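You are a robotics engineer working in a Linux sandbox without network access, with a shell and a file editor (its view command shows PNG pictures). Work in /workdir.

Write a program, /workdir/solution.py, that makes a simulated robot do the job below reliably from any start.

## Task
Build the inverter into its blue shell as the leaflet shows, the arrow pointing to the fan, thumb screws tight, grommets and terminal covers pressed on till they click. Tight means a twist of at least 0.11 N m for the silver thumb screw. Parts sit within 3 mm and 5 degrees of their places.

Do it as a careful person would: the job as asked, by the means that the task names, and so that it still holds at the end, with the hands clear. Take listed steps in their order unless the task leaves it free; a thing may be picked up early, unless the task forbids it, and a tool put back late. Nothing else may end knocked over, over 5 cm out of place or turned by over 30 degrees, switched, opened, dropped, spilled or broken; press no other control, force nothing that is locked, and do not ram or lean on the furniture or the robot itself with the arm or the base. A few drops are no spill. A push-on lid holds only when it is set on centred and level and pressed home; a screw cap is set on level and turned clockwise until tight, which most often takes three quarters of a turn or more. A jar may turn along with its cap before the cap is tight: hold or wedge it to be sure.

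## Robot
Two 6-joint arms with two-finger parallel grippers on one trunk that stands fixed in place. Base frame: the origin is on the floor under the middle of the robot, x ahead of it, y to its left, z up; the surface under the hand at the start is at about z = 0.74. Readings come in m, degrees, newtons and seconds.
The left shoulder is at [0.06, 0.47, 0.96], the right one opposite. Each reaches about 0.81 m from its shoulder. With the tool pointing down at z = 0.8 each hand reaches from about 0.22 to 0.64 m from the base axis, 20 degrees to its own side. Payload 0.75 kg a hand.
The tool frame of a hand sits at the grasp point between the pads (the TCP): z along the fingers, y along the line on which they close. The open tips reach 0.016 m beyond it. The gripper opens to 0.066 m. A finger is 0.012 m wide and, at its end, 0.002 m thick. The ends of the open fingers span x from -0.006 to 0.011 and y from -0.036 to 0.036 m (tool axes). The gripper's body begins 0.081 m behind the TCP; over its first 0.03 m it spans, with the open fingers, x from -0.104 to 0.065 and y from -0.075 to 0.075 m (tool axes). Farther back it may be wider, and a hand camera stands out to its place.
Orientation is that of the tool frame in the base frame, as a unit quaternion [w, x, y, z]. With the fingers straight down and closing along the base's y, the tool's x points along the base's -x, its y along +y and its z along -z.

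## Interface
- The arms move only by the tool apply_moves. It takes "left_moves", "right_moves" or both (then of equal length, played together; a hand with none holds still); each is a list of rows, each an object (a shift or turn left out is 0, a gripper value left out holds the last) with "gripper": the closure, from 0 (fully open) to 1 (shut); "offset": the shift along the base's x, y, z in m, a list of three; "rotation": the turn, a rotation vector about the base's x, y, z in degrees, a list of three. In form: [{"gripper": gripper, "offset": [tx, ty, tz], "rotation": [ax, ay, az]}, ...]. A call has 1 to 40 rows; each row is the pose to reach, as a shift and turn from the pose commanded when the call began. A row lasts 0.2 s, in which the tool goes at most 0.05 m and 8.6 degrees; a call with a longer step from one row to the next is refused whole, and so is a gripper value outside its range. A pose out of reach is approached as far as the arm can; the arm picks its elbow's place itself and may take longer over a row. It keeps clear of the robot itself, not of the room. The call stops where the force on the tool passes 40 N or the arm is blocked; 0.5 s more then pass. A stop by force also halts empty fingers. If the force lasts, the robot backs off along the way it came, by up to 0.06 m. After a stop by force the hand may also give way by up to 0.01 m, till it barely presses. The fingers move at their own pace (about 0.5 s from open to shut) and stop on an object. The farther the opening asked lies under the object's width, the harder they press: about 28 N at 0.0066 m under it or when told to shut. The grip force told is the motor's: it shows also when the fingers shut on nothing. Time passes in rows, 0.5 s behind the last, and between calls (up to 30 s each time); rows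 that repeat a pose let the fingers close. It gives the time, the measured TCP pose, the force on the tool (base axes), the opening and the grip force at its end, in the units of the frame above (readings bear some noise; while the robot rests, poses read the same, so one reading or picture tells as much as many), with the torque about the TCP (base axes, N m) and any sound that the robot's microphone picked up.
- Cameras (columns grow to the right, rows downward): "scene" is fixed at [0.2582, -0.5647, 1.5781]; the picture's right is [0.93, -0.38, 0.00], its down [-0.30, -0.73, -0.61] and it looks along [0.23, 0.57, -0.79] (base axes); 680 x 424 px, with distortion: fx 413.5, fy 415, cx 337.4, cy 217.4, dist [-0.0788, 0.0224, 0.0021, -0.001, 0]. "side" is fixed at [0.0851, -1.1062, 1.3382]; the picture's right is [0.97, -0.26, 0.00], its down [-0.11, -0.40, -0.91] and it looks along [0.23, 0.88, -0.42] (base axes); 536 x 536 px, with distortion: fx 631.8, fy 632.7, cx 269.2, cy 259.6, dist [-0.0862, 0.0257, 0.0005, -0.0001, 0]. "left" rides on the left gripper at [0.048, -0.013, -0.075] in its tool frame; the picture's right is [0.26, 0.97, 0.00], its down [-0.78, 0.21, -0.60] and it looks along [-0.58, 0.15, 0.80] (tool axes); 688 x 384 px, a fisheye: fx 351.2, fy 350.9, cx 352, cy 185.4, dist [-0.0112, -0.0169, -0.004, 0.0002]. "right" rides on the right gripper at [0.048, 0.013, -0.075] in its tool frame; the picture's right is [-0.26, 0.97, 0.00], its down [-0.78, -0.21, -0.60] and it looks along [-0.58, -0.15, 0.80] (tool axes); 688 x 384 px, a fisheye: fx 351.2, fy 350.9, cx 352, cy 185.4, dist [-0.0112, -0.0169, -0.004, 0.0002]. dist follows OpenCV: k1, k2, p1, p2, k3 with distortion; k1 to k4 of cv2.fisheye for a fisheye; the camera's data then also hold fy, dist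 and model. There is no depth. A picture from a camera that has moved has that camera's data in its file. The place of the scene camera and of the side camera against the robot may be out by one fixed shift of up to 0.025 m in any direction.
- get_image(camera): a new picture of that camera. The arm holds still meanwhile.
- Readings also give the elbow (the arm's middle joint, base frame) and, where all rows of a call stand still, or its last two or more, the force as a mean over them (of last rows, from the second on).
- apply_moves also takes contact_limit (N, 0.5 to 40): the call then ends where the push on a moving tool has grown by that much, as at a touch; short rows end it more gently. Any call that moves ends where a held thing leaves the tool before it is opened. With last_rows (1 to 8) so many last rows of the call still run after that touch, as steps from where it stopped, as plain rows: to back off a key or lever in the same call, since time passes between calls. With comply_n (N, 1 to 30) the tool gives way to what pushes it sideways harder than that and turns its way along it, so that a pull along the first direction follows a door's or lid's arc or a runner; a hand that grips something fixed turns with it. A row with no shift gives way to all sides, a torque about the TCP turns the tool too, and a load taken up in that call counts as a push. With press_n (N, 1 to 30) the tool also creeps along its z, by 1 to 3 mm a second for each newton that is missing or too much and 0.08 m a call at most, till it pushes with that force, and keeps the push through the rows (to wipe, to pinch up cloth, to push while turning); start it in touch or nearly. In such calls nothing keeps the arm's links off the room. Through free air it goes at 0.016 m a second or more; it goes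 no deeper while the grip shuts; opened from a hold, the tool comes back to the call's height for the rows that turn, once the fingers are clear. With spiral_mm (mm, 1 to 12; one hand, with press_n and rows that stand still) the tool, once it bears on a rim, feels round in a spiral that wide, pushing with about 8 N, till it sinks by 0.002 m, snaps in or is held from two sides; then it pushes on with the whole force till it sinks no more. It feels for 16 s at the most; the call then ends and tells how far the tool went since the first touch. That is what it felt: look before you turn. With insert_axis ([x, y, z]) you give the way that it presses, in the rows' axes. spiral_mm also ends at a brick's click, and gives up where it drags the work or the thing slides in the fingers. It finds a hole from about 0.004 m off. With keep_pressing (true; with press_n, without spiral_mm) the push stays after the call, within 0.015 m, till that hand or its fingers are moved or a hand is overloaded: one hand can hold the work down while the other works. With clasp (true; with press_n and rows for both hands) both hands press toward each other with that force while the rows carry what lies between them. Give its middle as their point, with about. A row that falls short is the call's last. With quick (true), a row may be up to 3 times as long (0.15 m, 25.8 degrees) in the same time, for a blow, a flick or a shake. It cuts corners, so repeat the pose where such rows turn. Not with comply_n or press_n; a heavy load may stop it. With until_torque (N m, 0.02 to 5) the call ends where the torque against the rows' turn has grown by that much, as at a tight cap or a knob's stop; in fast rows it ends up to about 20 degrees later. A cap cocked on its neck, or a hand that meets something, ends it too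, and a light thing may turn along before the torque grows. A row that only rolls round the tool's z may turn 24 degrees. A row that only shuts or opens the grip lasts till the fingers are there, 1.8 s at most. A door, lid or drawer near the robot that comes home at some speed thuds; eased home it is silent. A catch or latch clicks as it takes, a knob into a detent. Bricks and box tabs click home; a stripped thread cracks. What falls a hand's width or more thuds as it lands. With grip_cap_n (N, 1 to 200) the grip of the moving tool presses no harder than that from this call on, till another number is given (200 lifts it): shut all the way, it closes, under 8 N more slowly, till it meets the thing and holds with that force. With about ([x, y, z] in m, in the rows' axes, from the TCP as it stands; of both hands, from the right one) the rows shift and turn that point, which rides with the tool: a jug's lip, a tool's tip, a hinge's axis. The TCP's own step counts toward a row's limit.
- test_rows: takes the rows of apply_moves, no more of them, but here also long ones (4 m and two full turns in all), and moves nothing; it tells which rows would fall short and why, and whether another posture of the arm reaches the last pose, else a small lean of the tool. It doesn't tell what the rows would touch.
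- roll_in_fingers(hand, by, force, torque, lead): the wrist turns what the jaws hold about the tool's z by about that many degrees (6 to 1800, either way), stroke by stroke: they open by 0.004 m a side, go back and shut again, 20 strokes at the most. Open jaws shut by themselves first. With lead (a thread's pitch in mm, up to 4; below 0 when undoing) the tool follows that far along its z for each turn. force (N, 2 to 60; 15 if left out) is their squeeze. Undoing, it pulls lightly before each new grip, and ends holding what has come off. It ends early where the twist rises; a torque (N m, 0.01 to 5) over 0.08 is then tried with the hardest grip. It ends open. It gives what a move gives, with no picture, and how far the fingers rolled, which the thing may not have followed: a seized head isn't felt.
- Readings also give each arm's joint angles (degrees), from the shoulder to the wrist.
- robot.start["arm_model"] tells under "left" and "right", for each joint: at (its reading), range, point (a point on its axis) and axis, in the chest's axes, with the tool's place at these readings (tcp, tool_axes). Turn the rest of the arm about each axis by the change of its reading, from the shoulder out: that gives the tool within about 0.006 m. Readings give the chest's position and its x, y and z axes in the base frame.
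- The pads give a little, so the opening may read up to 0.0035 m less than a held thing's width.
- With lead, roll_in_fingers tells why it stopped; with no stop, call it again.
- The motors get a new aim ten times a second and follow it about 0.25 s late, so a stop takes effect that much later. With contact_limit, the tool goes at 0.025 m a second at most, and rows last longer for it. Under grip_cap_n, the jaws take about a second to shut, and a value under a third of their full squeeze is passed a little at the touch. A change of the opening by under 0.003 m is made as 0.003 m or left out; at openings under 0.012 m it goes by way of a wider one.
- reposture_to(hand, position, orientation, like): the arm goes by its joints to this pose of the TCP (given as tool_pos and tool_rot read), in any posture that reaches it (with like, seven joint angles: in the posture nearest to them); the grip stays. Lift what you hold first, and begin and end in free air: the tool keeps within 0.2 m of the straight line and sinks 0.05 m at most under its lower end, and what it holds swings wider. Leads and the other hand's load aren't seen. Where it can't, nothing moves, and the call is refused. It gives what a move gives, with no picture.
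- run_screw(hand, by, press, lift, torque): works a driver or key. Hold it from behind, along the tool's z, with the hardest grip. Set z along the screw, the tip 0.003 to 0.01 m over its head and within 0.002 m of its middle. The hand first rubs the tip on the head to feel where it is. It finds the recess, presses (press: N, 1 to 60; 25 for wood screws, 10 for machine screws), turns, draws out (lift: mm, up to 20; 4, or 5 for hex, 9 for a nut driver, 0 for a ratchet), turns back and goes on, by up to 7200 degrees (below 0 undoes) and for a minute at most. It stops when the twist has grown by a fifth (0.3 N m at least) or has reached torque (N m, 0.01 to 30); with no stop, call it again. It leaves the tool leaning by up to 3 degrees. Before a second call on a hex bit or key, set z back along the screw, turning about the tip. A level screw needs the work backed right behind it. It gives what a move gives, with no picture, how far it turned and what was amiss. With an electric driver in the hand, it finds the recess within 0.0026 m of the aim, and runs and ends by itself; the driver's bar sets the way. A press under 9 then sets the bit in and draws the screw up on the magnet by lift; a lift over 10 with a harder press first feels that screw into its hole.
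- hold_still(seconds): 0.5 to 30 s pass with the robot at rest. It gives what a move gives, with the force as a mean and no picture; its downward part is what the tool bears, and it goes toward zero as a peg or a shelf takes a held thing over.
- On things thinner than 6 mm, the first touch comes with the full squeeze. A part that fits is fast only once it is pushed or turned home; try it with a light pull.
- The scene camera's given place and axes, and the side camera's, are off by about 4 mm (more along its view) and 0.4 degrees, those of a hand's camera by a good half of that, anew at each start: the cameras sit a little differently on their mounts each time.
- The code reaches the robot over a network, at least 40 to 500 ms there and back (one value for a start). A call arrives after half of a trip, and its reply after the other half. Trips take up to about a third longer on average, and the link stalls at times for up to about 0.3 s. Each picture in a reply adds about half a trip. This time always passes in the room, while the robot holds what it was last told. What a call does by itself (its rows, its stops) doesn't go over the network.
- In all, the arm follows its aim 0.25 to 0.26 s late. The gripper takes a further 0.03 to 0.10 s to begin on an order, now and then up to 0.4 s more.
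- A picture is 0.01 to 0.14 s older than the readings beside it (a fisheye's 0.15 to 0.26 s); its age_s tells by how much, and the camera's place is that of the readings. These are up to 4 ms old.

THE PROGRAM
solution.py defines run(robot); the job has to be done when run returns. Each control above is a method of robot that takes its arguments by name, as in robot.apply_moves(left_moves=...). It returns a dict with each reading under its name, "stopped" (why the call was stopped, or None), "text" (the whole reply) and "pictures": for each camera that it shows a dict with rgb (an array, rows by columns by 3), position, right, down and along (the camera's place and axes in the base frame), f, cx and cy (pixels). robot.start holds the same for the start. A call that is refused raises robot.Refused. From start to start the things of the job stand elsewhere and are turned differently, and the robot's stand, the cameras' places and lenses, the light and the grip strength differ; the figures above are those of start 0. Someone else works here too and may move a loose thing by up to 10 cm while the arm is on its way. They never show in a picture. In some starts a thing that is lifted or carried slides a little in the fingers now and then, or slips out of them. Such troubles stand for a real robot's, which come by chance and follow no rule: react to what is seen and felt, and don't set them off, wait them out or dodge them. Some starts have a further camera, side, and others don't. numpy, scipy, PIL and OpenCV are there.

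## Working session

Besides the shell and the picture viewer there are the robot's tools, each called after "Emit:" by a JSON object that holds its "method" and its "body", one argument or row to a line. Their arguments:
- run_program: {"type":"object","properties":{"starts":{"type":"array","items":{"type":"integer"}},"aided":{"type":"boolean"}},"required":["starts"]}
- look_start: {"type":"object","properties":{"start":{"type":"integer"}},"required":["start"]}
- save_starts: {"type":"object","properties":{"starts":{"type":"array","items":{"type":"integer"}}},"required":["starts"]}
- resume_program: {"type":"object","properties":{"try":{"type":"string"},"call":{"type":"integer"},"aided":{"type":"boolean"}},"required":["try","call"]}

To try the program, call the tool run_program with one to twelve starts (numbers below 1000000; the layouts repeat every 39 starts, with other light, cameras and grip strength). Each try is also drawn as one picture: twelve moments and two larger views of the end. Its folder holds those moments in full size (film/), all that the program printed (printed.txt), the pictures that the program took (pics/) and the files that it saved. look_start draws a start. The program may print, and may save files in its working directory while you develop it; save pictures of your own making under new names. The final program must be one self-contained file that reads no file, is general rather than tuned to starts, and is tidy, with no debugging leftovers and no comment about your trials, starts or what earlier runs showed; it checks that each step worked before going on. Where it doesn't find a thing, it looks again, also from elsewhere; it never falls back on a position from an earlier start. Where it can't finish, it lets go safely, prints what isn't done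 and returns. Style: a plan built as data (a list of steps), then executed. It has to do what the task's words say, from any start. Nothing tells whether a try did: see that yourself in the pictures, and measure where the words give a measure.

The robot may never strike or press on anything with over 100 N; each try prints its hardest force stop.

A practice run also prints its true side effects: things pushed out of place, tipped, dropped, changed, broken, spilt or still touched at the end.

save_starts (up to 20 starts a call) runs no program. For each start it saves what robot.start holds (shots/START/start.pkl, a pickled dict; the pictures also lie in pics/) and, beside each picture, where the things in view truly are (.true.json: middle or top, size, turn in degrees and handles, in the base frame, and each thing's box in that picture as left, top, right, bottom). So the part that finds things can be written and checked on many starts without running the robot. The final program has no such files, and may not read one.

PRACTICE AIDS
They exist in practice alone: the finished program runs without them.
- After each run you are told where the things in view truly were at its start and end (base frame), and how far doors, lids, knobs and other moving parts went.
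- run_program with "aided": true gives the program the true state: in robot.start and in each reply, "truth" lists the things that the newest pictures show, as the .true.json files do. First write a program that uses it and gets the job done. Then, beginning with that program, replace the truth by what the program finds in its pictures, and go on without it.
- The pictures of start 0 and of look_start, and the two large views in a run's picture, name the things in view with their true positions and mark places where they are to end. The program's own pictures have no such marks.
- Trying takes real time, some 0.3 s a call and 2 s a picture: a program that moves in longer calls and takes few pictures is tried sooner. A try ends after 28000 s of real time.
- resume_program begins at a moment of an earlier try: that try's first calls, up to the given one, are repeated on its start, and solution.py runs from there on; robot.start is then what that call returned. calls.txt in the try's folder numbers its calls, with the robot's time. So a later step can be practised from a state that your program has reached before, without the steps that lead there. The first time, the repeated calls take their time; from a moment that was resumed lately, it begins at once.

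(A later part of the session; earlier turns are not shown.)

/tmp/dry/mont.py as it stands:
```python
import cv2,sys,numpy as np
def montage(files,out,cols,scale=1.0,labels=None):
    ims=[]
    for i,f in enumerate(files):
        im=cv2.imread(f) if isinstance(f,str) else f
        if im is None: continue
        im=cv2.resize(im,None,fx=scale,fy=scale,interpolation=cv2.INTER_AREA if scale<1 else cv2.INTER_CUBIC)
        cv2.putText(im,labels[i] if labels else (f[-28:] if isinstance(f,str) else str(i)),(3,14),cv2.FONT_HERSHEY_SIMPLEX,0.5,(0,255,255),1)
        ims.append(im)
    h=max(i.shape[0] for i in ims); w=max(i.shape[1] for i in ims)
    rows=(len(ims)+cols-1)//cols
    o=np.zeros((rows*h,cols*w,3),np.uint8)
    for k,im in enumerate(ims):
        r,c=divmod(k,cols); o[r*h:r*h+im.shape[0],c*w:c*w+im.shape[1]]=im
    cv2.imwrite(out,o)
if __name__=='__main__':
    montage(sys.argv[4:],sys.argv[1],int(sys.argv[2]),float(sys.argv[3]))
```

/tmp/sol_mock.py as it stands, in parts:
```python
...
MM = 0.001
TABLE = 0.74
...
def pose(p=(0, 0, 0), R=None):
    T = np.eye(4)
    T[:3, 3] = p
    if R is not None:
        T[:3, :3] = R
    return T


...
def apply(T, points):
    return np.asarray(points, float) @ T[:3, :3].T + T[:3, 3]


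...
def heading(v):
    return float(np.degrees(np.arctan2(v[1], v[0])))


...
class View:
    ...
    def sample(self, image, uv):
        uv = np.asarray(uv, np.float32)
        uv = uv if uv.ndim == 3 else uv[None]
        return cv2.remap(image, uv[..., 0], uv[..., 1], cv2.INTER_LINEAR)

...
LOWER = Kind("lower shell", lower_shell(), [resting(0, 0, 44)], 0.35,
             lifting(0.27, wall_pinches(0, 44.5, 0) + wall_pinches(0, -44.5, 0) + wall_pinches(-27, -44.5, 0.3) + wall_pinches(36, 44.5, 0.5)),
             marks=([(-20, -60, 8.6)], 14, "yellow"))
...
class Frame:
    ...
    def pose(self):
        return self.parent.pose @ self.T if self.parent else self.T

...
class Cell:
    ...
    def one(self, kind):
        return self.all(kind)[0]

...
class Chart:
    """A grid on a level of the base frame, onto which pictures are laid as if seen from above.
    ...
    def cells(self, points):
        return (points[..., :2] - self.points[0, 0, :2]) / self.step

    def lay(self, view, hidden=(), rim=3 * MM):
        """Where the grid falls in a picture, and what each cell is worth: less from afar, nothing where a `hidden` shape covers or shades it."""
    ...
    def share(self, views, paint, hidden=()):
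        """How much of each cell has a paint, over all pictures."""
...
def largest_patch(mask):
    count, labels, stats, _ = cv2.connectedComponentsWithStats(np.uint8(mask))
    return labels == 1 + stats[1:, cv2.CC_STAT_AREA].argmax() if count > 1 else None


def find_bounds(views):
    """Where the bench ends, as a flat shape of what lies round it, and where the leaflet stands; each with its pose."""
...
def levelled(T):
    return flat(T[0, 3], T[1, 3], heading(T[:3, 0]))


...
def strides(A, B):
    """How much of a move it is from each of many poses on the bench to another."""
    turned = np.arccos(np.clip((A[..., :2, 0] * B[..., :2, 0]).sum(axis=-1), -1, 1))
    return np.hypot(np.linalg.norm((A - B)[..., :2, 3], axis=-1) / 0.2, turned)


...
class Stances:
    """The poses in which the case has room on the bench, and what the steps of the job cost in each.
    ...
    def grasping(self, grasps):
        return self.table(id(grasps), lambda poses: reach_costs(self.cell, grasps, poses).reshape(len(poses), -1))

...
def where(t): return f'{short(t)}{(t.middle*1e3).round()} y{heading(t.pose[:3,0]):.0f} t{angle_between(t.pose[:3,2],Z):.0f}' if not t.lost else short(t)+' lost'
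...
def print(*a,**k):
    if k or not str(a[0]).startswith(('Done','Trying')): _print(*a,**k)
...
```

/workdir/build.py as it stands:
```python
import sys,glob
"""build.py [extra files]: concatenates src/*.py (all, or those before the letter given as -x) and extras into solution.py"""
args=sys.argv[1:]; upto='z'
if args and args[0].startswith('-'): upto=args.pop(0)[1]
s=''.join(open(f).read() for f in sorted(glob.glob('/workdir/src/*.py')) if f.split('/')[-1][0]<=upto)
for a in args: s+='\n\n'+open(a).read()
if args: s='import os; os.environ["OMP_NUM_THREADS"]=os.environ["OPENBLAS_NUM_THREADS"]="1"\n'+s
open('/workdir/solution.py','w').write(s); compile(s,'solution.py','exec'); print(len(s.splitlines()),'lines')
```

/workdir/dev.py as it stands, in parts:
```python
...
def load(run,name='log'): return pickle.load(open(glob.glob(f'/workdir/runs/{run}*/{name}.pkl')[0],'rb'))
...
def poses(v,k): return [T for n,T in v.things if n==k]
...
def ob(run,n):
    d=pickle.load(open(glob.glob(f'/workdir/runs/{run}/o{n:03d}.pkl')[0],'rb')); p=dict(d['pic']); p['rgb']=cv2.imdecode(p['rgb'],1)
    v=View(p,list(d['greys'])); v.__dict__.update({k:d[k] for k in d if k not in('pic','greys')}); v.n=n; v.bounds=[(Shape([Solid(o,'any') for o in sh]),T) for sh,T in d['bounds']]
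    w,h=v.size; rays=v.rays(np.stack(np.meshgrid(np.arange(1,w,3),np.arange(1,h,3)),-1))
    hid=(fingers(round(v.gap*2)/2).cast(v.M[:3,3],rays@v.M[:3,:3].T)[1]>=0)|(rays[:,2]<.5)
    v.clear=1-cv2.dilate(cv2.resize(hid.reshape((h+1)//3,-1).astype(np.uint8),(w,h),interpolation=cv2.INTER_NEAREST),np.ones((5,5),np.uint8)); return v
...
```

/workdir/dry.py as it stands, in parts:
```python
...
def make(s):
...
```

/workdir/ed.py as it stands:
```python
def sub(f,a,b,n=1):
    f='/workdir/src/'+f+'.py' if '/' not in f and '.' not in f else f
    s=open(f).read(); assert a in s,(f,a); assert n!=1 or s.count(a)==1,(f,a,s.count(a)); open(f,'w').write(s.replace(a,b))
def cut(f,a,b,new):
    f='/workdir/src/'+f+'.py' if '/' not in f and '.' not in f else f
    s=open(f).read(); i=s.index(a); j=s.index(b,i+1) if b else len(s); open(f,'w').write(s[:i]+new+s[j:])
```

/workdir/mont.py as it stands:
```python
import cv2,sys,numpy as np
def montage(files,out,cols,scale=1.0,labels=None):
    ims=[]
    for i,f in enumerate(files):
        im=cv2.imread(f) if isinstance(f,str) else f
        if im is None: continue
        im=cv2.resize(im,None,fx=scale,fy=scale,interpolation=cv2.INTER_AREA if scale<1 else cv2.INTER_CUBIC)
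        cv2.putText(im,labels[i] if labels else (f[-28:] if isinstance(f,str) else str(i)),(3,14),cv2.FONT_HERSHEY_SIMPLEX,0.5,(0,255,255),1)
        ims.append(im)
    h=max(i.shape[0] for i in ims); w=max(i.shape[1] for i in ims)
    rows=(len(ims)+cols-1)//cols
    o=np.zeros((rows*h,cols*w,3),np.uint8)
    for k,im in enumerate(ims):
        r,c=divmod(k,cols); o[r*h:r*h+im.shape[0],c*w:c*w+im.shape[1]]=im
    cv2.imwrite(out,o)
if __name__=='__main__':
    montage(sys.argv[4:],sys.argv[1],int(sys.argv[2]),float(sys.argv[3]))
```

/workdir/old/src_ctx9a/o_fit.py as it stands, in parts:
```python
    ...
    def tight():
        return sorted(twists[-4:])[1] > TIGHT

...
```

View /workdir/v/see.png

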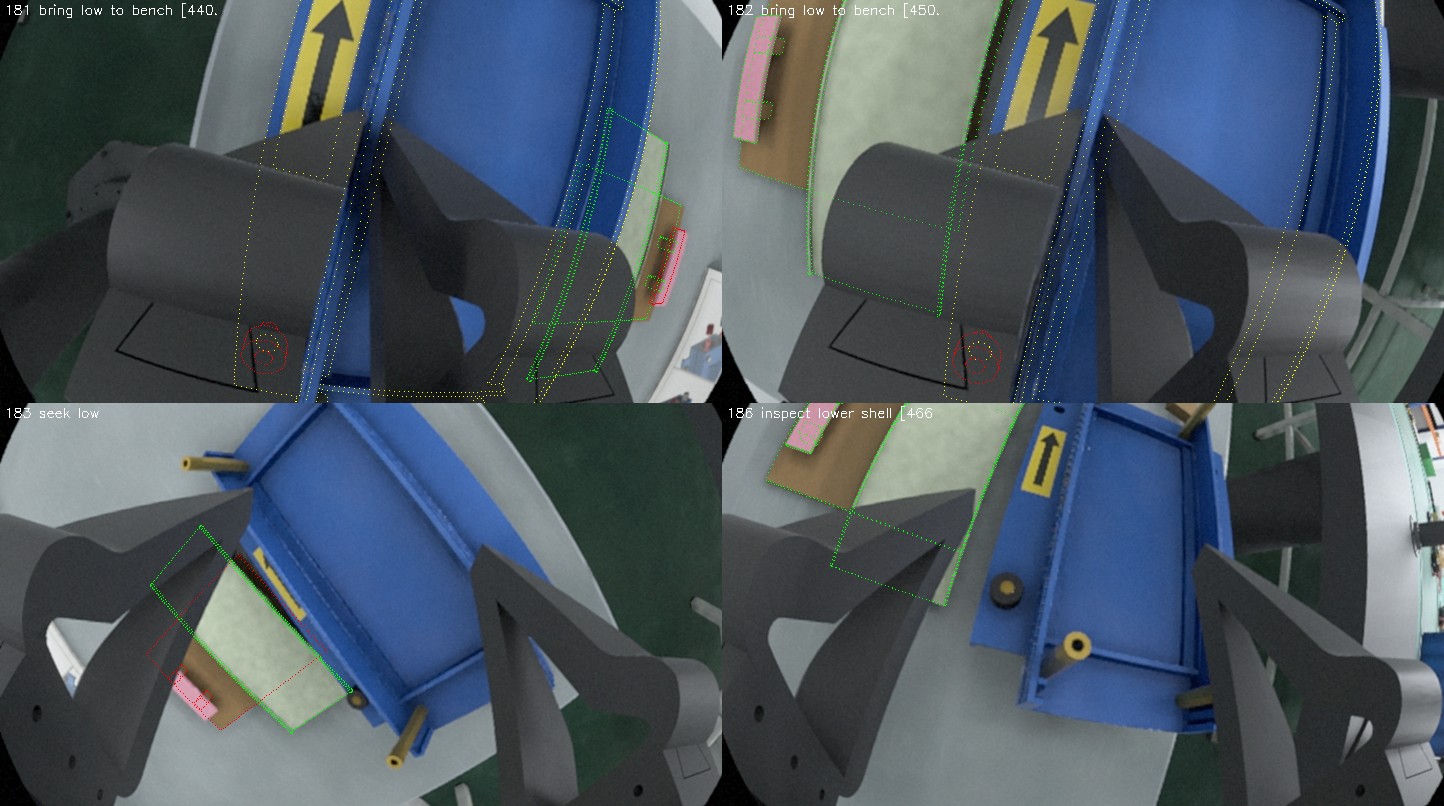

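```bash
cd /workdir && cat src/j_find.py; sed -n 60,130p src/c_view.py; cat st2.py; ls sc*.py; head -30 sc5.py
```

```text
# ---------------------------------------------------------------- finding things in pictures

Match = namedtuple("Match", "score gain T rest level")  # level: how high over the bench the thing's support is
TELLING = ("yellow", "red", "copper", "brass")


def by_height(scenery):
    """The corners of each solid of some scenery, the lowest first."""
    return sorted((apply(T, solid.corners) for shape, T in scenery for solid in shape.solids), key=lambda corners: corners[:, 2].max())


class Chart:
    """A grid on a level of the base frame, onto which pictures are laid as if seen from above.

    `ground` is how high over the bench the support of what is looked for lies.
    """

    def __init__(self, centre, half, step, ground=0.0):
        self.step, self.level, self.ground = step, centre[2], ground
        x, y = (c + step * np.arange(-round(h / step), round(h / step) + 1) for c, h in zip(centre, np.ones(2) * half))
        self.points = np.stack([*np.meshgrid(x, y, indexing="ij"), np.full((len(x), len(y)), centre[2])], -1).astype(np.float32)

    def cells(self, points):
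        return (points[..., :2] - self.points[0, 0, :2]) / self.step

    def lay(self, view, hidden=(), rim=3 * MM):
        """Where the grid falls in a picture, and what each cell is worth: less from afar, nothing where a `hidden` shape covers or shades it."""
        eye, uv, tops = view.T[:3, 3], view.project(self.points), np.full(self.points.shape[:2], -1, np.float32)
        height = eye[2] - self.level
        for corners in by_height(hidden):
            rays = np.vstack([corners, corners * (1, 1, 0) + TABLE * Z]) - eye
            self.fill(tops, eye - rays * height / np.minimum(rays[:, 2:], -0.03), corners[:, 2].max() - TABLE)
        free = cv2.dilate(tops, np.ones((2 * round(rim / self.step) + 1,) * 2)) < self.ground - MM
        return uv, np.float32(view.sample(view.clear, uv) * free * (height ** 2 / ((self.points - eye) ** 2).sum(axis=-1)) ** 2)

    def fill(self, image, points, value):
        cv2.fillConvexPoly(image, cv2.convexHull(self.cells(points)[:, ::-1].round().astype(np.int32)), value)

    def drape(self, scenery):
        """Raise the grid by the height of the scenery, where that is broad enough to bear a part."""
        heights, broad = np.zeros(self.points.shape[:2], np.float32), np.ones((1 + 2 * round(4 * MM / self.step),) * 2)
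        for corners in by_height(scenery):
            self.fill(heights, corners, corners[:, 2].max() - TABLE)
        self.ground = cv2.morphologyEx(cv2.morphologyEx(heights, cv2.MORPH_CLOSE, broad), cv2.MORPH_OPEN, broad)
        self.points[..., 2] += self.ground

    def blur(self, image, width):
        return cv2.GaussianBlur(image, (0, 0), width / self.step)

    def share(self, views, paint, hidden=()):
        """How much of each cell has a paint, over all pictures."""
        total = weight = np.float32(0)
        for view in views:
            uv, worth = self.lay(view, hidden)
            if worth.max() > 0.05:
                total, weight = total + worth * view.sample(view.shows(paint), uv) / 255, weight + worth
        return total / (weight + 0.05) + np.zeros(self.points.shape[:2], np.float32)

    def peaks(self, image, apart, count):
        """The places of the highest values."""
        image, found = image.copy(), []
        for _ in range(count):
            i, j = np.unravel_index(image.argmax(), image.shape)
            if image[i, j] > 0.05:
                found.append(self.points[i, j].astype(float))
                cv2.circle(image, (int(j), int(i)), round(apart / self.step), 0, -1)
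        return found


def evidence(view, paint, uv):
    """For (1) or against (-1) a paint at some pixels. Bare bench speaks against it most."""
    like, bench = (view.sample(view.shows(p), uv) / np.float32(255) for p in (paint, "bench"))
    return like - (1 - like) * (0.25 + 0.75 * bench)


def match(views, shape, rests, at, hidden=(), level=0.0):
    """The resting pose near a point in which a shape best explains the best few pictures, or None."""
    step = float(np.clip(shape.radius / 18, 0.8 * MM, 5 * MM))
    margin = round((0.45 * shape.radius + 4 * MM) / step)
    chart = Chart(at, 1.25 * shape.radius + margin * step, step, level)
    inner = (slice(margin, -margin),) * 2
    laid = [(view, *chart.lay(view, hidden, 0)) for view in views if norm(view.T[:3, 3] - at) < 0.45]
    laid = [(view.T[:3, 3], worth, {p: worth * evidence(view, p, uv) for p in set(shape.paints) - {"", "any"}})
            for view, uv, worth in sorted(laid, key=lambda one: -one[2][inner].sum())[:3]]
    points, best = chart.points[inner], None
    for rest in rests if laid else ():
        for T in spins(np.eye(4), rest.turns):
            T = shift(at[0], at[1], TABLE + level) @ T @ rest.T
            T[:2, 3] += at[:2] - apply(T, shape.middle)[:2]
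            gain, most = 0, 0
            for eye, worth, votes in laid:
                solid = shape.cast(apply(inv(T), eye), unit(points.reshape(-1, 3) - eye) @ T[:3, :3])[1]
                paints = shape.paints[solid].reshape(points.shape[:2])
                stencils = {p: np.float32(paints == p) * (3 if p in TELLING and p != shape.paints[0] else 1) for p in votes}
                own = sum(cv2.matchTemplate(votes[p], stencils[p], cv2.TM_CCORR) for p in votes)
                gain = gain + (own + 3 * cv2.dilate(own, np.ones((2 * round(1.6 * MM / step) + 1,) * 2))) / 4
                most = most + cv2.matchTemplate(worth + np.float32(0.05), sum(stencils.values()), cv2.TM_CCORR)
            i, j = np.unravel_index(gain.argmax(), gain.shape)
            if best is None or gain[i, j] * step ** 2 > best.gain:
                best = Match(gain[i, j] / most[i, j], gain[i, j] * step ** 2, shift((i - margin) * step, (j - margin) * step) @ T, rest, level)
    return best


def without_lines(image, length):
    """An image less the straight streaks in it that are at least so many cells long."""
    streaks, half = 0, length // 2
    for angle in np.radians(np.arange(0, 180, 12)):
        end = np.round(half * np.array([np.cos(angle), np.sin(angle)])).astype(int)
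        line = cv2.line(np.zeros((2 * half + 1,) * 2, np.uint8), (half - end).tolist(), (half + end).tolist(), 1)
        streaks = np.maximum(streaks, cv2.morphologyEx(image, cv2.MORPH_OPEN, line))
    return image - streaks


def search(views, kind, centre, half, hidden=(), count=1, supports=()):
    """The best matches for a kind of thing within an area, on the bench or else on top of `supports`; the best first."""
    size, height, found = kind.shape.radius, TABLE + apply(kind.rests[0].T, kind.shape.middle)[2], []
    chart = Chart(np.r_[centre[:2], height], half, np.clip(size / 8, 1.5 * MM, 6 * MM))
    chart.drape(supports)
    share = chart.blur(chart.share(views, kind.shape.paints[0], hidden) * (chart.ground > 0 if supports else 1), size / 8)
    if kind.small:
        share = without_lines(share, round(3.5 * size / chart.step))
    share = chart.blur(cv2.morphologyEx(share, cv2.MORPH_OPEN, np.ones((1 + round(7 * MM / chart.step),) * 2)), size / 3)
    crowded = kind in (FAN, OUTLET)
    spots = chart.peaks(share, (0.5 if crowded else 1.2) * size, count + 1 + 3 * (crowded or size < 0.04))
    matches = [match(views, kind.shape, kind.rests, spot, hidden, round(spot[2] - height, 4)) for spot in spots]
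    for one in sorted(filter(None, matches), key=lambda m: -m.gain * max(m.score, 0)):
        if all(norm((one.T - other.T)[:2, 3]) > 0.9 * size for other in found):
            found.append(one)
    return found


def largest_patch(mask):
    count, labels, stats, _ = cv2.connectedComponentsWithStats(np.uint8(mask))
    return labels == 1 + stats[1:, cv2.CC_STAT_AREA].argmax() if count > 1 else None


def find_bounds(views):
    """Where the bench ends, as a flat shape of what lies round it, and where the leaflet stands; each with its pose."""
    chart = Chart((0.52, 0, TABLE), (0.38, 0.75), 4 * MM)
    top = largest_patch(cv2.morphologyEx(np.uint8(chart.share(views, "bench") > 0.5), cv2.MORPH_OPEN, np.ones((4, 4))))
    if top is None:
        raise Trouble("the bench is not to be seen")
    x, y = (np.where(top, chart.points[..., k], np.nan) / MM for k in (0, 1))
    near = np.percentile(np.nanmin(x[:, top.any(axis=0)], axis=0), 25)
    rows = y[top.any(axis=1)][3:90]
    right, left = np.percentile(np.nanmin(rows, axis=1), 8), np.percentile(np.nanmax(rows, axis=1), 85)
    bounds = [(Shape([box(*sides, (-1, 0), "any") for sides in (
        ((0, near), (-900, 900)), ((0, 1000), (-900, right)), ((0, 1000), (left, 900)))], 20.0), shift(z=TABLE))]
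    paper = (chart.share(views, "paper", bounds) > 0.4) & (chart.points[..., 0] > near * MM + 0.3)
    paper = largest_patch(cv2.morphologyEx(np.uint8(paper), cv2.MORPH_CLOSE, np.ones((5, 5))))
    if paper is not None and paper.sum() > 100:
        corners = cv2.approxPolyDP(cv2.convexHull(chart.points[paper][:, :2].copy()), 0.012, True)[:, 0]
        sides = [(a, b) for a, b in zip(corners, np.roll(corners, -1, axis=0)) if abs(wrap(heading(b - a) + 90)) < 30]
        for a, b in sorted(sides, key=lambda side: -norm(side[1] - side[0]))[:1]:
            bounds.append((leaflet(), flat(*(a + b) / 2, heading(b - a) + 90)))
    return bounds
        return cv2.remap(image, uv[..., 0], uv[..., 1], cv2.INTER_LINEAR)

    def grey(self, cast, tolerance):
        """The colours of the brighter pixels that are grey under a colour cast."""
        some = self.some / cast
        bright = some.mean(axis=1)
        grey = (np.ptp(some, axis=1) < tolerance * bright) & (bright > max(70, 0.5 * np.percentile(bright, 85)))
        return np.vstack([self.some[grey], np.tile(160 * cast, (40, 1))])

    @cached_property
    def colour(self):
        """The picture, smoothed and scaled so that the grey bench is about (1, 1, 1)."""
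        cast = np.median(np.vstack(self.greys), axis=0) * np.sqrt(3)
        return cv2.GaussianBlur(self.rgb.astype(np.float32), (0, 0), 0.7) / np.float32(cast * np.median(self.grey(cast, 0.08) / cast))

    @cached_property
    def light(self):
        return np.log(self.colour.mean(axis=2) + 0.05)

    @cached_property
    def grain(self):
        """By how much the colour of a plain surface changes over two pixels."""
        return np.percentile(np.linalg.norm(self.colour[::5, 2:] - self.colour[::5, :-2], axis=2), 45)

    def shows(self, paint):
        """How well each pixel suits a paint. Bare metal differs from the bench only in its fine glints; amid blue, it is plain to see."""
        if paint not in self.paints:
            like = likeness(paint, self.colour)
            if paint == "silver":
                fine = cv2.GaussianBlur(self.light, (0, 0), 0.6)
                glints = cv2.GaussianBlur(np.abs(fine - cv2.GaussianBlur(fine, (0, 0), 1.6)), (0, 0), 1.2)
                apart = cv2.erode(np.uint8(cv2.GaussianBlur(like * (self.light > -1.05), (0, 0), 1.5) > 0.6) * self.clear, np.ones((7, 7)))
                glints = cv2.morphologyEx(np.clip(glints / np.median(glints) / 1.3 - 1.35, 0, 1) * apart, cv2.MORPH_CLOSE, np.ones((5, 5)))
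                like = np.maximum(glints, like * (cv2.blur(self.shows("blue"), (61, 61)) > 135))
            if paint == "pale":  # in an overexposed spot, the hue is lost
                like = np.maximum(like, (self.rgb.max(axis=2) > 247) * likeness("white", self.colour / 1.15))
            self.paints[paint] = np.uint8(255 * like)
        return self.paints[paint]


# Each paint: its hue (degrees) and how far that may be off, its range of saturation, its range of brightness.
PAINTS = {
    "blue": (221, 12, (0.42, 1.0), (0.12, 9.0)),
    "yellow": (52, 13, (0.35, 1.0), (0.55, 9.0)),
    "brass": (42, 12, (0.2, 1.0), (0.15, 9.0)),
    "wood": (30, 8, (0.32, 1.0), (0.15, 9.0)),
    "red": (356, 12, (0.50, 1.0), (0.30, 9.0)),
    "pink": (342, 14, (0.17, 0.62), (0.65, 9.0)),
    "green": (140, 32, (0.28, 1.0), (0.10, 9.0)),
    "pale": (66, 26, (0.08, 0.30), (0.75, 9.0)),
    "silver": (0, 180, (0.0, 0.30), (0.15, 9.0)),
    "white": (0, 180, (0.0, 0.20), (1.05, 9.0)),
    "copper": (26, 8, (0.40, 1.0), (0.3, 9.0)),
    "black": (0, 180, (0.0, 0.42), (0.0, 0.52)),
    "bench": (0, 180, (0.0, 0.11), (0.5, 1.45)),
    "paper": (0, 180, (0.0, 0.22), (1.3, 9.0)),
    "any": (0, 180, (0.0, 1.0), (0.0, 9.0)),
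}


def likeness(paint, colour):
    """How well colours (last axis) suit a paint, from 0 to 1."""
    hue, spread, saturation, brightness = PAINTS[paint]
    h, s, v = np.moveaxis(cv2.cvtColor(np.ascontiguousarray(colour, np.float32), cv2.COLOR_RGB2HSV), -1, 0)

    def ramp(x):
        return np.clip(0.5 + x, 0, 1)

    return (ramp((1.5 * spread - np.abs(wrap(h - hue))) / spread)
            * ramp((s - saturation[0]) / (0.5 * saturation[0]) if saturation[0] else 1) * ramp((saturation[1] - s) / 0.15 if saturation[1] < 1 else 1)
            * ramp((v - brightness[0]) / (0.5 * brightness[0]) if brightness[0] else 1) * ramp((brightness[1] - v) / 0.3))
"""cell + views as they were at an observation: cell,views=at_obs('044_start62',[320,321])"""
from ck import *
def at_obs(run,ns):
    V=[ob(run,n) for n in ns]; cks=sorted(glob.glob(f'/workdir/runs/{run}/ck*.pkl'))
    f=[c for c in cks if pickle.load(open(c,'rb'))['time']<=V[-1].time][-1]; cell=load_ck(run,int(f[-8:-4]))
    for t,(n,T) in zip(cell.things,V[-1].things):
        if T[2,3]<0: t.lose()
        elif t.parent is None: t.T=T
        else: t.T=inv(t.parent.pose)@T
    for v in V:
        a=cell.arms[v.side=='right']; v.arm=a; v.fingers=fingers(round(v.gap*2)/2); v.frame=Frame(cell.belief,None,v.T,doubt(1.5,.5))
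    return cell,V
sc1.py
sc2.py
sc3.py
sc4.py
sc5.py
from dev import *
import dev
exec(open('exp/aid.py').read().split('KINDS=')[0])
C=[]
def spun(T,a): 
    c=apply(T,SCREW.shape.middle); return pose(c)@turn(Z,a)@pose(-c)@T
for run,ns in (('028_start9',(28,29,30,31,33,38,39,41)),('028_start3',(25,26,27,28,29,30,31,32)),('029_start9',(41,44,45,47,48,49))):
  for n in ns:
    v=ob(run,n); c=[true_pose(t) for t in v.truth if "screw" in t["name"]]
    spot=np.array([float(x) for x in v.note.split('[')[1].split(']')[0].split()])*1e-3
    m=match([v],SCREW.shape,SCREW.rests[:1],spot,[]); C.append((v,m,min(c,key=lambda T:norm((T-m.T)[:3,3]))))
print('match',np.array([m.score for v,m,T in C]), np.array([abs(wrap(heading(T[:3,2])-heading(m.T[:3,2]))) for v,m,T in C]).round())
print('grain',np.array([v.grain for v,m,T in C])*100)
for P in eval(sys.argv[1]):
  dev.ALONG,dev.NZ,dev.SC,dev.BEY,dev.AMT=P
  out=[]; ims=[]
  for v,m,T in C:
    sp=lambda T: carried(pose(R=T[:3,:3].T),doubt([2,2,.5],[1,1,10]))+doubt(.1,.1)
    fit=lambda T: fit_shape(v,SCREW.shape,T,sp(T),(10,6,4,2,2))
    f=fit(m.T); G=[fit(shift(x,y)@spun(f.T,a)) for x,y,a in ((.0015,.001,8),(-.0015,.001,-5),(0,-.002,0))]; b=fit(shift(0.03,.02)@m.T); r=fit(spun(m.T,100)); d=[norm((f.T-g.T)[:3,3])*1e3 for g in G]
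    out.append((f.cover,abs(wrap(heading(T[:3,2])-heading(f.T[:3,2]))),np.mean(d),b.cover,r.cover,max([g.cover-f.cover for g,x in zip(G,d) if x>1],default=-1))); ims.append(crop_at(v,apply(f.T,SCREW.shape.middle),36,3,[(SCREW.shape,f.T)]))
  out=np.array(out); print(P,'cover',np.percentile(out[:,0],[0,25,50]),'ang',np.percentile(out[:,1],[50,75,100]),'rep',np.percentile(out[:,2],[50,75,100]),'blank',np.percentile(out[:,3],[75,100]),'turned',np.percentile(out[:,4],[50,100]),'rival',np.percentile(out[:,5],[75,100]))
ims+=[ims[0]*0]*2; cv2.imwrite('v/a.png',np.vstack([np.hstack(ims[i:i+6]) for i in range(0,24,6)]))
```

```bash
cd /workdir && cat > bnd.py <<'E'
from dev import *
import glob
def views_of(run):
    V=[]
    for n in range(1,19):
        v=ob(run,n)
        if v.note: break
        V.append(v)
    return V
if __name__=='__main__':
  ims=[]
  for run in sys.argv[1:]:
    V=views_of(run); chart=Chart((0.52,0,TABLE),(0.38,0.75),3*MM); tot=w=0
    for v in V:
        uv,worth=chart.lay(v); worth=worth**3; tot=tot+worth[...,None]*v.sample(v.colour,uv); w=w+worth[...,None]
    im=np.uint8(np.clip(150*(tot/(w+1e-4))**.8,0,255))[...,::-1].copy()
    b=find_bounds(V); sh=np.uint8(255*np.dstack([chart.share(V,p) for p in ('bench','green','paper')]))
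    for shape,T in b:
        for s in shape.solids:
            for I in (im,sh): cv2.polylines(I,[cv2.convexHull(chart.cells(apply(T,s.corners))[:,::-1].round().astype(np.int32))],True,(0,255,255))
    ims.append(np.hstack([im[::-1,::-1],sh[::-1,::-1]]))
  cv2.imwrite('v/see.png',np.vstack(ims))
E
python bnd.py 047_start88 047_start95
```

```text
(no output)
```

View /workdir/v/see.png

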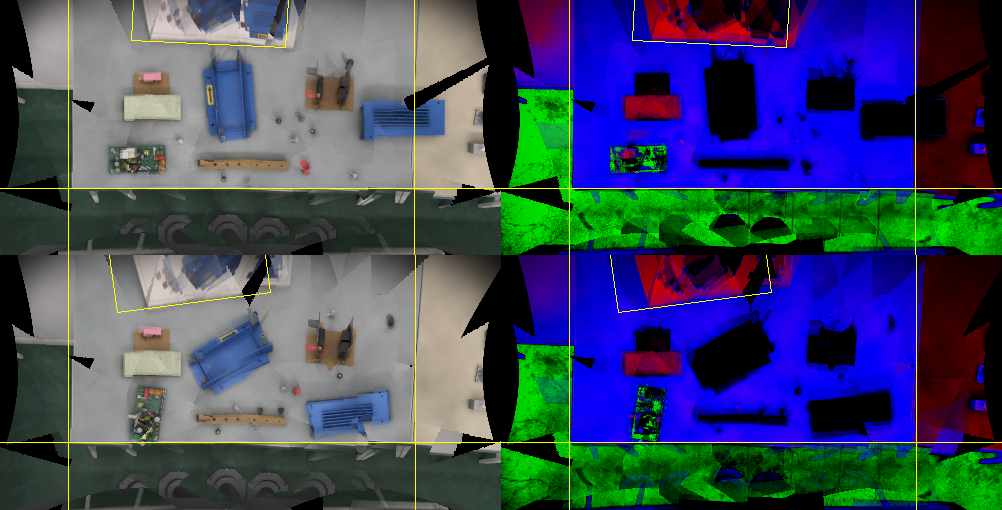

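```bash
cd /workdir && cat > /tmp/b2.py <<'E'
from bnd import *
import pickle
for d in sorted(glob.glob('runs/04[47]_start*'))+sorted(glob.glob('runs/04[0-3]_start*'))[:12]:
    run=d[5:]
    try: V=views_of(run); B=pickle.load(open(d+'/o022.pkl','rb'))['bounds'][0][0]
    except Exception as e: continue
    chart = Chart((0.52, 0, TABLE), (0.38, 0.75), 4 * MM)
    top = largest_patch(cv2.morphologyEx(np.uint8(chart.share(V, "bench") > 0.5), cv2.MORPH_OPEN, np.ones((4, 4))))
    x, y = (np.where(top, chart.points[..., k], np.nan) / MM for k in (0, 1))
    rows = y[top.any(axis=1)][3:90]
    print(run,'used',B[0][:,0].max().round(),B[1][:,1].max().round(),B[2][:,1].min().round(),'R',np.percentile(np.nanmin(rows,axis=1),[8,20,35,50,70]).round(),'L',np.percentile(np.nanmax(rows,axis=1),[30,50,65,85,95]).round(),flush=True)
E
PYTHONPATH=$PYTHONPATH:. python /tmp/b2.py 2>&1 | sed 's/\. / /g; s/  */ /g'
```

```text
044_start43 used 288.0 -388.0 628.0 R [-380 -374 -320 -304 -300.] L [620 620 624 628 700.]
044_start49 used 336.0 -488.0 533.0 R [-484 -484 -480 -480 -388.] L [536 536 536 540 598.]
044_start54 used 188.0 -536.0 484.0 R [-536 -536 -536 -536 -528.] L [476 476 480 480 484.]
044_start56 used 332.0 -492.0 528.0 R [-492 -488 -488 -484 -480.] L [540 540 540 544 587.]
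044_start60 used 176.0 -384.0 632.0 R [-380 -368 -364 -360 -348.] L [604 608 612 616 620.]
044_start62 used 192.0 -540.0 484.0 R [-536 -532 -532 -532 -528.] L [468 472 472 472 472.]
044_start66 used 192.0 -544.0 480.0 R [-532 -524 -516 -516 -336.] L [484 484 484 488 488.]
044_start68 used 288.0 -384.0 640.0 R [-388 -384 -380 -380 -372.] L [628 628 632 632 636.]
044_start70 used 244.0 -492.0 528.0 R [-496 -492 -492 -488 -339.] L [531 532 536 536 552.]
044_start73 used 292.0 -488.0 532.0 R [-504 -504 -500 -500 -496.] L [520 524 528 532 532.]
044_start75 used 236.0 -380.0 636.0 R [-380 -376 -372 -372 -352.] L [608 612 616 620 620.]
044_start76 used 292.0 -340.0 680.0 R [-328 -325 -312 -308 -114.] L [676 680 684 688 692.]
047_start101 used 192.0 -540.0 484.0 R [-536 -536 -536 -532 -532.] L [468 472 472 472 479.]
047_start103 used 292.0 -392.0 628.0 R [-376 -372 -364 -352 -196.] L [632 632 636 636 640.]
047_start104 used 244.0 -388.0 632.0 R [-408 -396 -392 -380 -360.] L [620 628 628 636 640.]
047_start107 used 288.0 -384.0 636.0 R [-388 -380 -380 -376 -372.] L [628 632 632 636 636.]
047_start114 used 236.0 -392.0 632.0 R [-380 -379 -372 -372 -348.] L [608 612 616 620 620.]
047_start115 used 292.0 -340.0 680.0 R [-336 -328 -328 -328 -109.] L [676 680 684 688 692.]
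047_start82 used 288.0 -384.0 632.0 R [-384 -379 -316 -304 -300.] L [620 624 624 628 704.]
047_start84 used 236.0 -384.0 636.0 R [-400 -392 -388 -388 -384.] L [624 628 628 632 632.]
047_start88 used 336.0 -492.0 652.0 R [-492 -484 -484 -480 -426.] L [536 536 536 546 708.]
047_start91 used 288.0 -436.0 584.0 R [-452 -452 -452 -448 -448.] L [592 592 592 600 628.]
047_start95 used 332.0 -492.0 536.0 R [-496 -492 -488 -488 -484.] L [540 540 540 547 711.]
047_start99 used 188.0 -388.0 632.0 R [-752 -752 -752 -752 -486.] L [583 608 612 616 619.]
040_start12 used 192.0 -540.0 484.0 R [-540 -536 -536 -536 -532.] L [484 484 484 484 484.]
040_start14 used 232.0 -540.0 480.0 R [-556 -556 -556 -556 -552.] L [472 472 472 472 476.]
040_start21 used 184.0 -380.0 632.0 R [-388 -372 -364 -360 -348.] L [583 608 612 616 620.]
040_start25 used 292.0 -392.0 628.0 R [-384 -380 -376 -376 -372.] L [628 632 632 636 636.]
040_start29 used 288.0 -384.0 636.0 R [-388 -388 -388 -384 -360.] L [628 628 632 636 636.]
040_start3 used 240.0 -488.0 540.0 R [-480 -480 -480 -480 -422.] L [540 540 540 540 544.]
040_start33 used 188.0 -440.0 580.0 R [-440 -440 -436 -436 -408.] L [568 572 572 576 576.]
040_start37 used 292.0 -344.0 680.0 R [-720 -708 -700 -696 -692.] L [676 680 684 688 692.]
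040_start7 used 185.0 -536.0 484.0 R [-540 -540 -540 -536 -536.] L [484 484 488 488 488.]
```

```bash
cd /workdir && python - <<'E'
from ed import *
sub('src/j_find.py','''    right, left = np.percentile(np.nanmin(rows, axis=1), 8), np.percentile(np.nanmax(rows, axis=1), 85)
''','''    left = np.median(np.nanmax(rows, axis=1))
    right = max(np.percentile(np.nanmin(rows, axis=1), 8), left - BENCH_WIDTH)
''')
sub('src/j_find.py','TELLING = ("yellow", "red", "copper", "brass")\n','TELLING = ("yellow", "red", "copper", "brass")\nBENCH_WIDTH = 1025  # mm; another table stands at its right\n')
E
python build.py exp/hook.py; cat > /tmp/d10.py <<'E'
from dry import *
import dry
np.set_printoptions(linewidth=200,precision=2,suppress=True)
for s in (10,17):
    cell=make(s); st=Stances(cell); case=cell.one(LOWER); st.poses=np.vstack([st.grid,levelled(case.pose)[None]])
    lifts=st.grasping(LOWER.grasps).min(axis=1); hd=st.grasping(st.handles[False]).min(axis=1)
    print(s,'here',case.pose[:2,3],heading(case.pose[:3,0]),lifts[-1],hd[-1])
    d=strides(st.grid,st.poses[-1])
    for k in np.flatnonzero((d<0.6)&(lifts[:-1]<12))[:30]: print('  ',st.grid[k][:2,3],round(heading(st.grid[k][:3,0])),lifts[k].round(1),hd[k].round(1),st.tight[k].round(1))
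    print((d<.25).sum(),(d<.6).sum())
ims=[cv2.imread(f'v/dry{s}.png') for s in (10,17)]; cv2.imwrite('v/see.png',np.vstack(ims))
E
PYTHONPATH=$PYTHONPATH:. python /tmp/d10.py; cat v/a.txt | grep "^10\|^17" | cut -c1-1100
```

```text
3351 lines
10 here [0.6  0.06] -174.0 25.9025956784577 inf
   [ 0.55 -0.04] 180 0.5 0.3 0.6
   [ 0.55 -0.02] 180 3.9 0.3 0.6
   [0.55 0.06] 180 2.4 0.9 0.6
   [0.55 0.08] 180 0.3 0.4 0.6
   [0.55 0.1 ] 180 0.3 0.3 0.6
   [0.55 0.12] 180 0.1 0.3 0.6
   [0.55 0.14] 180 0.1 0.3 0.6
   [0.55 0.16] 180 0.1 0.3 0.6
   [ 0.56 -0.04] 180 0.7 0.3 0.2
   [ 0.56 -0.04] -165 0.6 0.3 0.5
   [ 0.56 -0.02] 180 10.6 0.3 0.2
   [ 0.56 -0.02] -165 3.4 0.3 0.5
   [0.56 0.06] 165 9.1 0.4 0.5
   [0.56 0.06] 180 9.0 1.2 0.2
   [0.56 0.08] 165 0.8 0.3 0.5
   [0.56 0.08] 180 0.5 0.6 0.2
   [0.56 0.08] -165 2.9 0.7 0.5
   [0.56 0.1 ] 165 0.3 0.3 0.5
   [0.56 0.1 ] 180 0.3 0.3 0.2
   [0.56 0.1 ] -165 0.3 0.4 0.5
   [0.56 0.1 ] -150 1.8 0.4 0.5
   [0.56 0.12] 165 0.4 0.3 0.5
   [0.56 0.12] 180 0.3 0.3 0.2
   [0.56 0.12] -165 0.1 0.4 0.5
   [0.56 0.12] -150 0.2 0.4 0.5
   [0.56 0.14] 165 0.4 0.3 0.5
   [0.56 0.14] 180 0.1 0.3 0.2
   [0.56 0.14] -165 0.1 0.4 0.6
   [0.56 0.16] 180 0.1 0.3 0.5
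   [ 0.57 -0.04] 180 3.8 0.3 0.0
56 388
17 here [0.59 0.06] 119.0 6.737971623318679 0.2889695413922479
   [0.52 0.1 ] 105 0.1 0.1 0.7
   [ 0.53 -0.02] 105 9.5 0.3 0.4
   [0.53 0.  ] 105 0.6 0.3 0.4
   [0.53 0.02] 105 0.5 0.3 0.4
   [0.53 0.04] 105 0.5 0.3 0.4
   [0.53 0.06] 105 0.3 0.3 0.4
   [0.53 0.08] 105 0.3 0.1 0.4
   [0.53 0.1 ] 105 0.1 0.1 0.3
   [0.54 0.  ] 105 3.4 0.3 0.0
   [0.54 0.  ] 120 8.6 0.3 0.7
   [0.54 0.02] 105 0.5 0.3 0.0
   [0.54 0.02] 120 0.6 0.3 0.7
   [0.54 0.04] 90 0.5 0.3 0.0
   [0.54 0.04] 105 0.5 0.3 0.0
   [0.54 0.04] 120 0.6 0.3 0.7
   [0.54 0.06] 90 0.3 0.3 0.0
   [0.54 0.06] 105 0.3 0.3 0.0
   [0.54 0.06] 120 0.4 0.3 0.7
   [0.54 0.08] 90 0.3 0.1 0.0
   [0.54 0.08] 105 0.3 0.2 0.0
   [0.54 0.08] 120 0.3 0.3 0.7
   [0.54 0.1 ] 105 0.1 0.1 0.3
   [0.54 0.1 ] 120 0.3 0.1 0.7
   [0.55 0.  ] 105 10.4 0.3 0.0
   [0.55 0.02] 90 7.8 0.3 0.0
   [0.55 0.02] 105 0.8 0.3 0.0
   [0.55 0.02] 120 1.3 0.3 0.3
   [0.55 0.02] 135 9.9 0.3 0.6
   [0.55 0.04] 90 0.7 0.3 0.0
   [0.55 0.04] 105 0.5 0.3 0.0
42 372
10 156 N=2797 52s worst=2.7 [sheL>0.57,0.10/180 25.9,0.3] groL [scrL>0.36,0.13 0.0,0.0] [sheL>0.56,0.12/165 0.6,0.4] [groR>0.38,0.03 0.1,0.1] groL [groR>0.38,-0.02 0.1,0.1] [sheL>0.51,0.02/90 0.5,0.5] groR [groR>0.38,-0.02 0.1,0.1] [scrR>0.36,-0.08 0.0,0.0] [covR>0.38,-0.12 0.0,0.0] [sheR>0.51,-0.10/75 25.3,0.3] groR [sheR>0.51,-0.02/90 0.3,1.9] [sheL>0.51,0.08/90 3.9,0.5] linL cirL30 <dragL 0.52,-0.06/75 1.3,2.6> [padL>0.47,0.10 0.8,0.8] [padR>0.45,-0.25 2.1,1.4] theR-15 fanR-20:0.2,1.4 [endR>0.47,0.10 1.6,1.3] outL-30 uppR30 scrR55 scrR55:0.6,1.0 <dragR 0.51,0.00/90 0.6,0.9> scrR55:2.7,1.2 <dragL 0.52,0.10/90 0.9,0.6> [scrL>0.51,0.41 0.2,0.1] scrL45 redR-50 blaR-45
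17 163 N=2797 48s worst=1.7 <dragL 0.57,0.10/150 0.3,0.3> groL [groR>0.38,0.03 0.1,0.1] groL [groR>0.38,-0.15 0.4,0.6] [scrL>0.36,0.06 0.1,0.1] [groR*>0.36,-0.05 0.6,0.6] [scrR>0.36,0.02 0.1,0.1] [sheL>0.51,0.00/90 0.6,0.5] groR [sheR>0.54,-0.06/60 16.2,0.9] [sheR>0.57,-0.08/0 4.4,0.4] [groL>0.38,-0.15 0.4,1.0] groR [covR>0.38,-0.15 0.1,0.1] [sheR>0.65,-0.40/0 0.4,1.0] [linL>0.47,0.03 0.2,0.4] linR-15:1.1,1.1 [sheR>0.52,0.03/90 0.4,26.9] [sheL>0.52,0.10/90 0.5,0.5] cirL-30 <dragL 0.52,-0.06/75 1.3,2.6> [padL>0.47,0.10 0.8,0.8] [padR>0.57,-0.40 2.1,1.1] theR-15 fanR-20:0.2,1.4 [endR>0.47,0.10 1.6,1.3] outL-30 uppR30 scrL55:0.5,1.7 [scrR>0.51,-0.29 0.1,0.1] scrR45 [scrR*>0.36,-0.05 0.2,0.2] [scrR*>0.36,0.06 0.9,0.6] NOWAY <dragR 0.51,0.00/90 0.6,0.9> scrR55:0.4,1.2 <dragL 0.52,0.10/90 0.9,0.6> [scrL>0.51,0.41 0.1,0.1] scrL45 redR-50 blaR45
```

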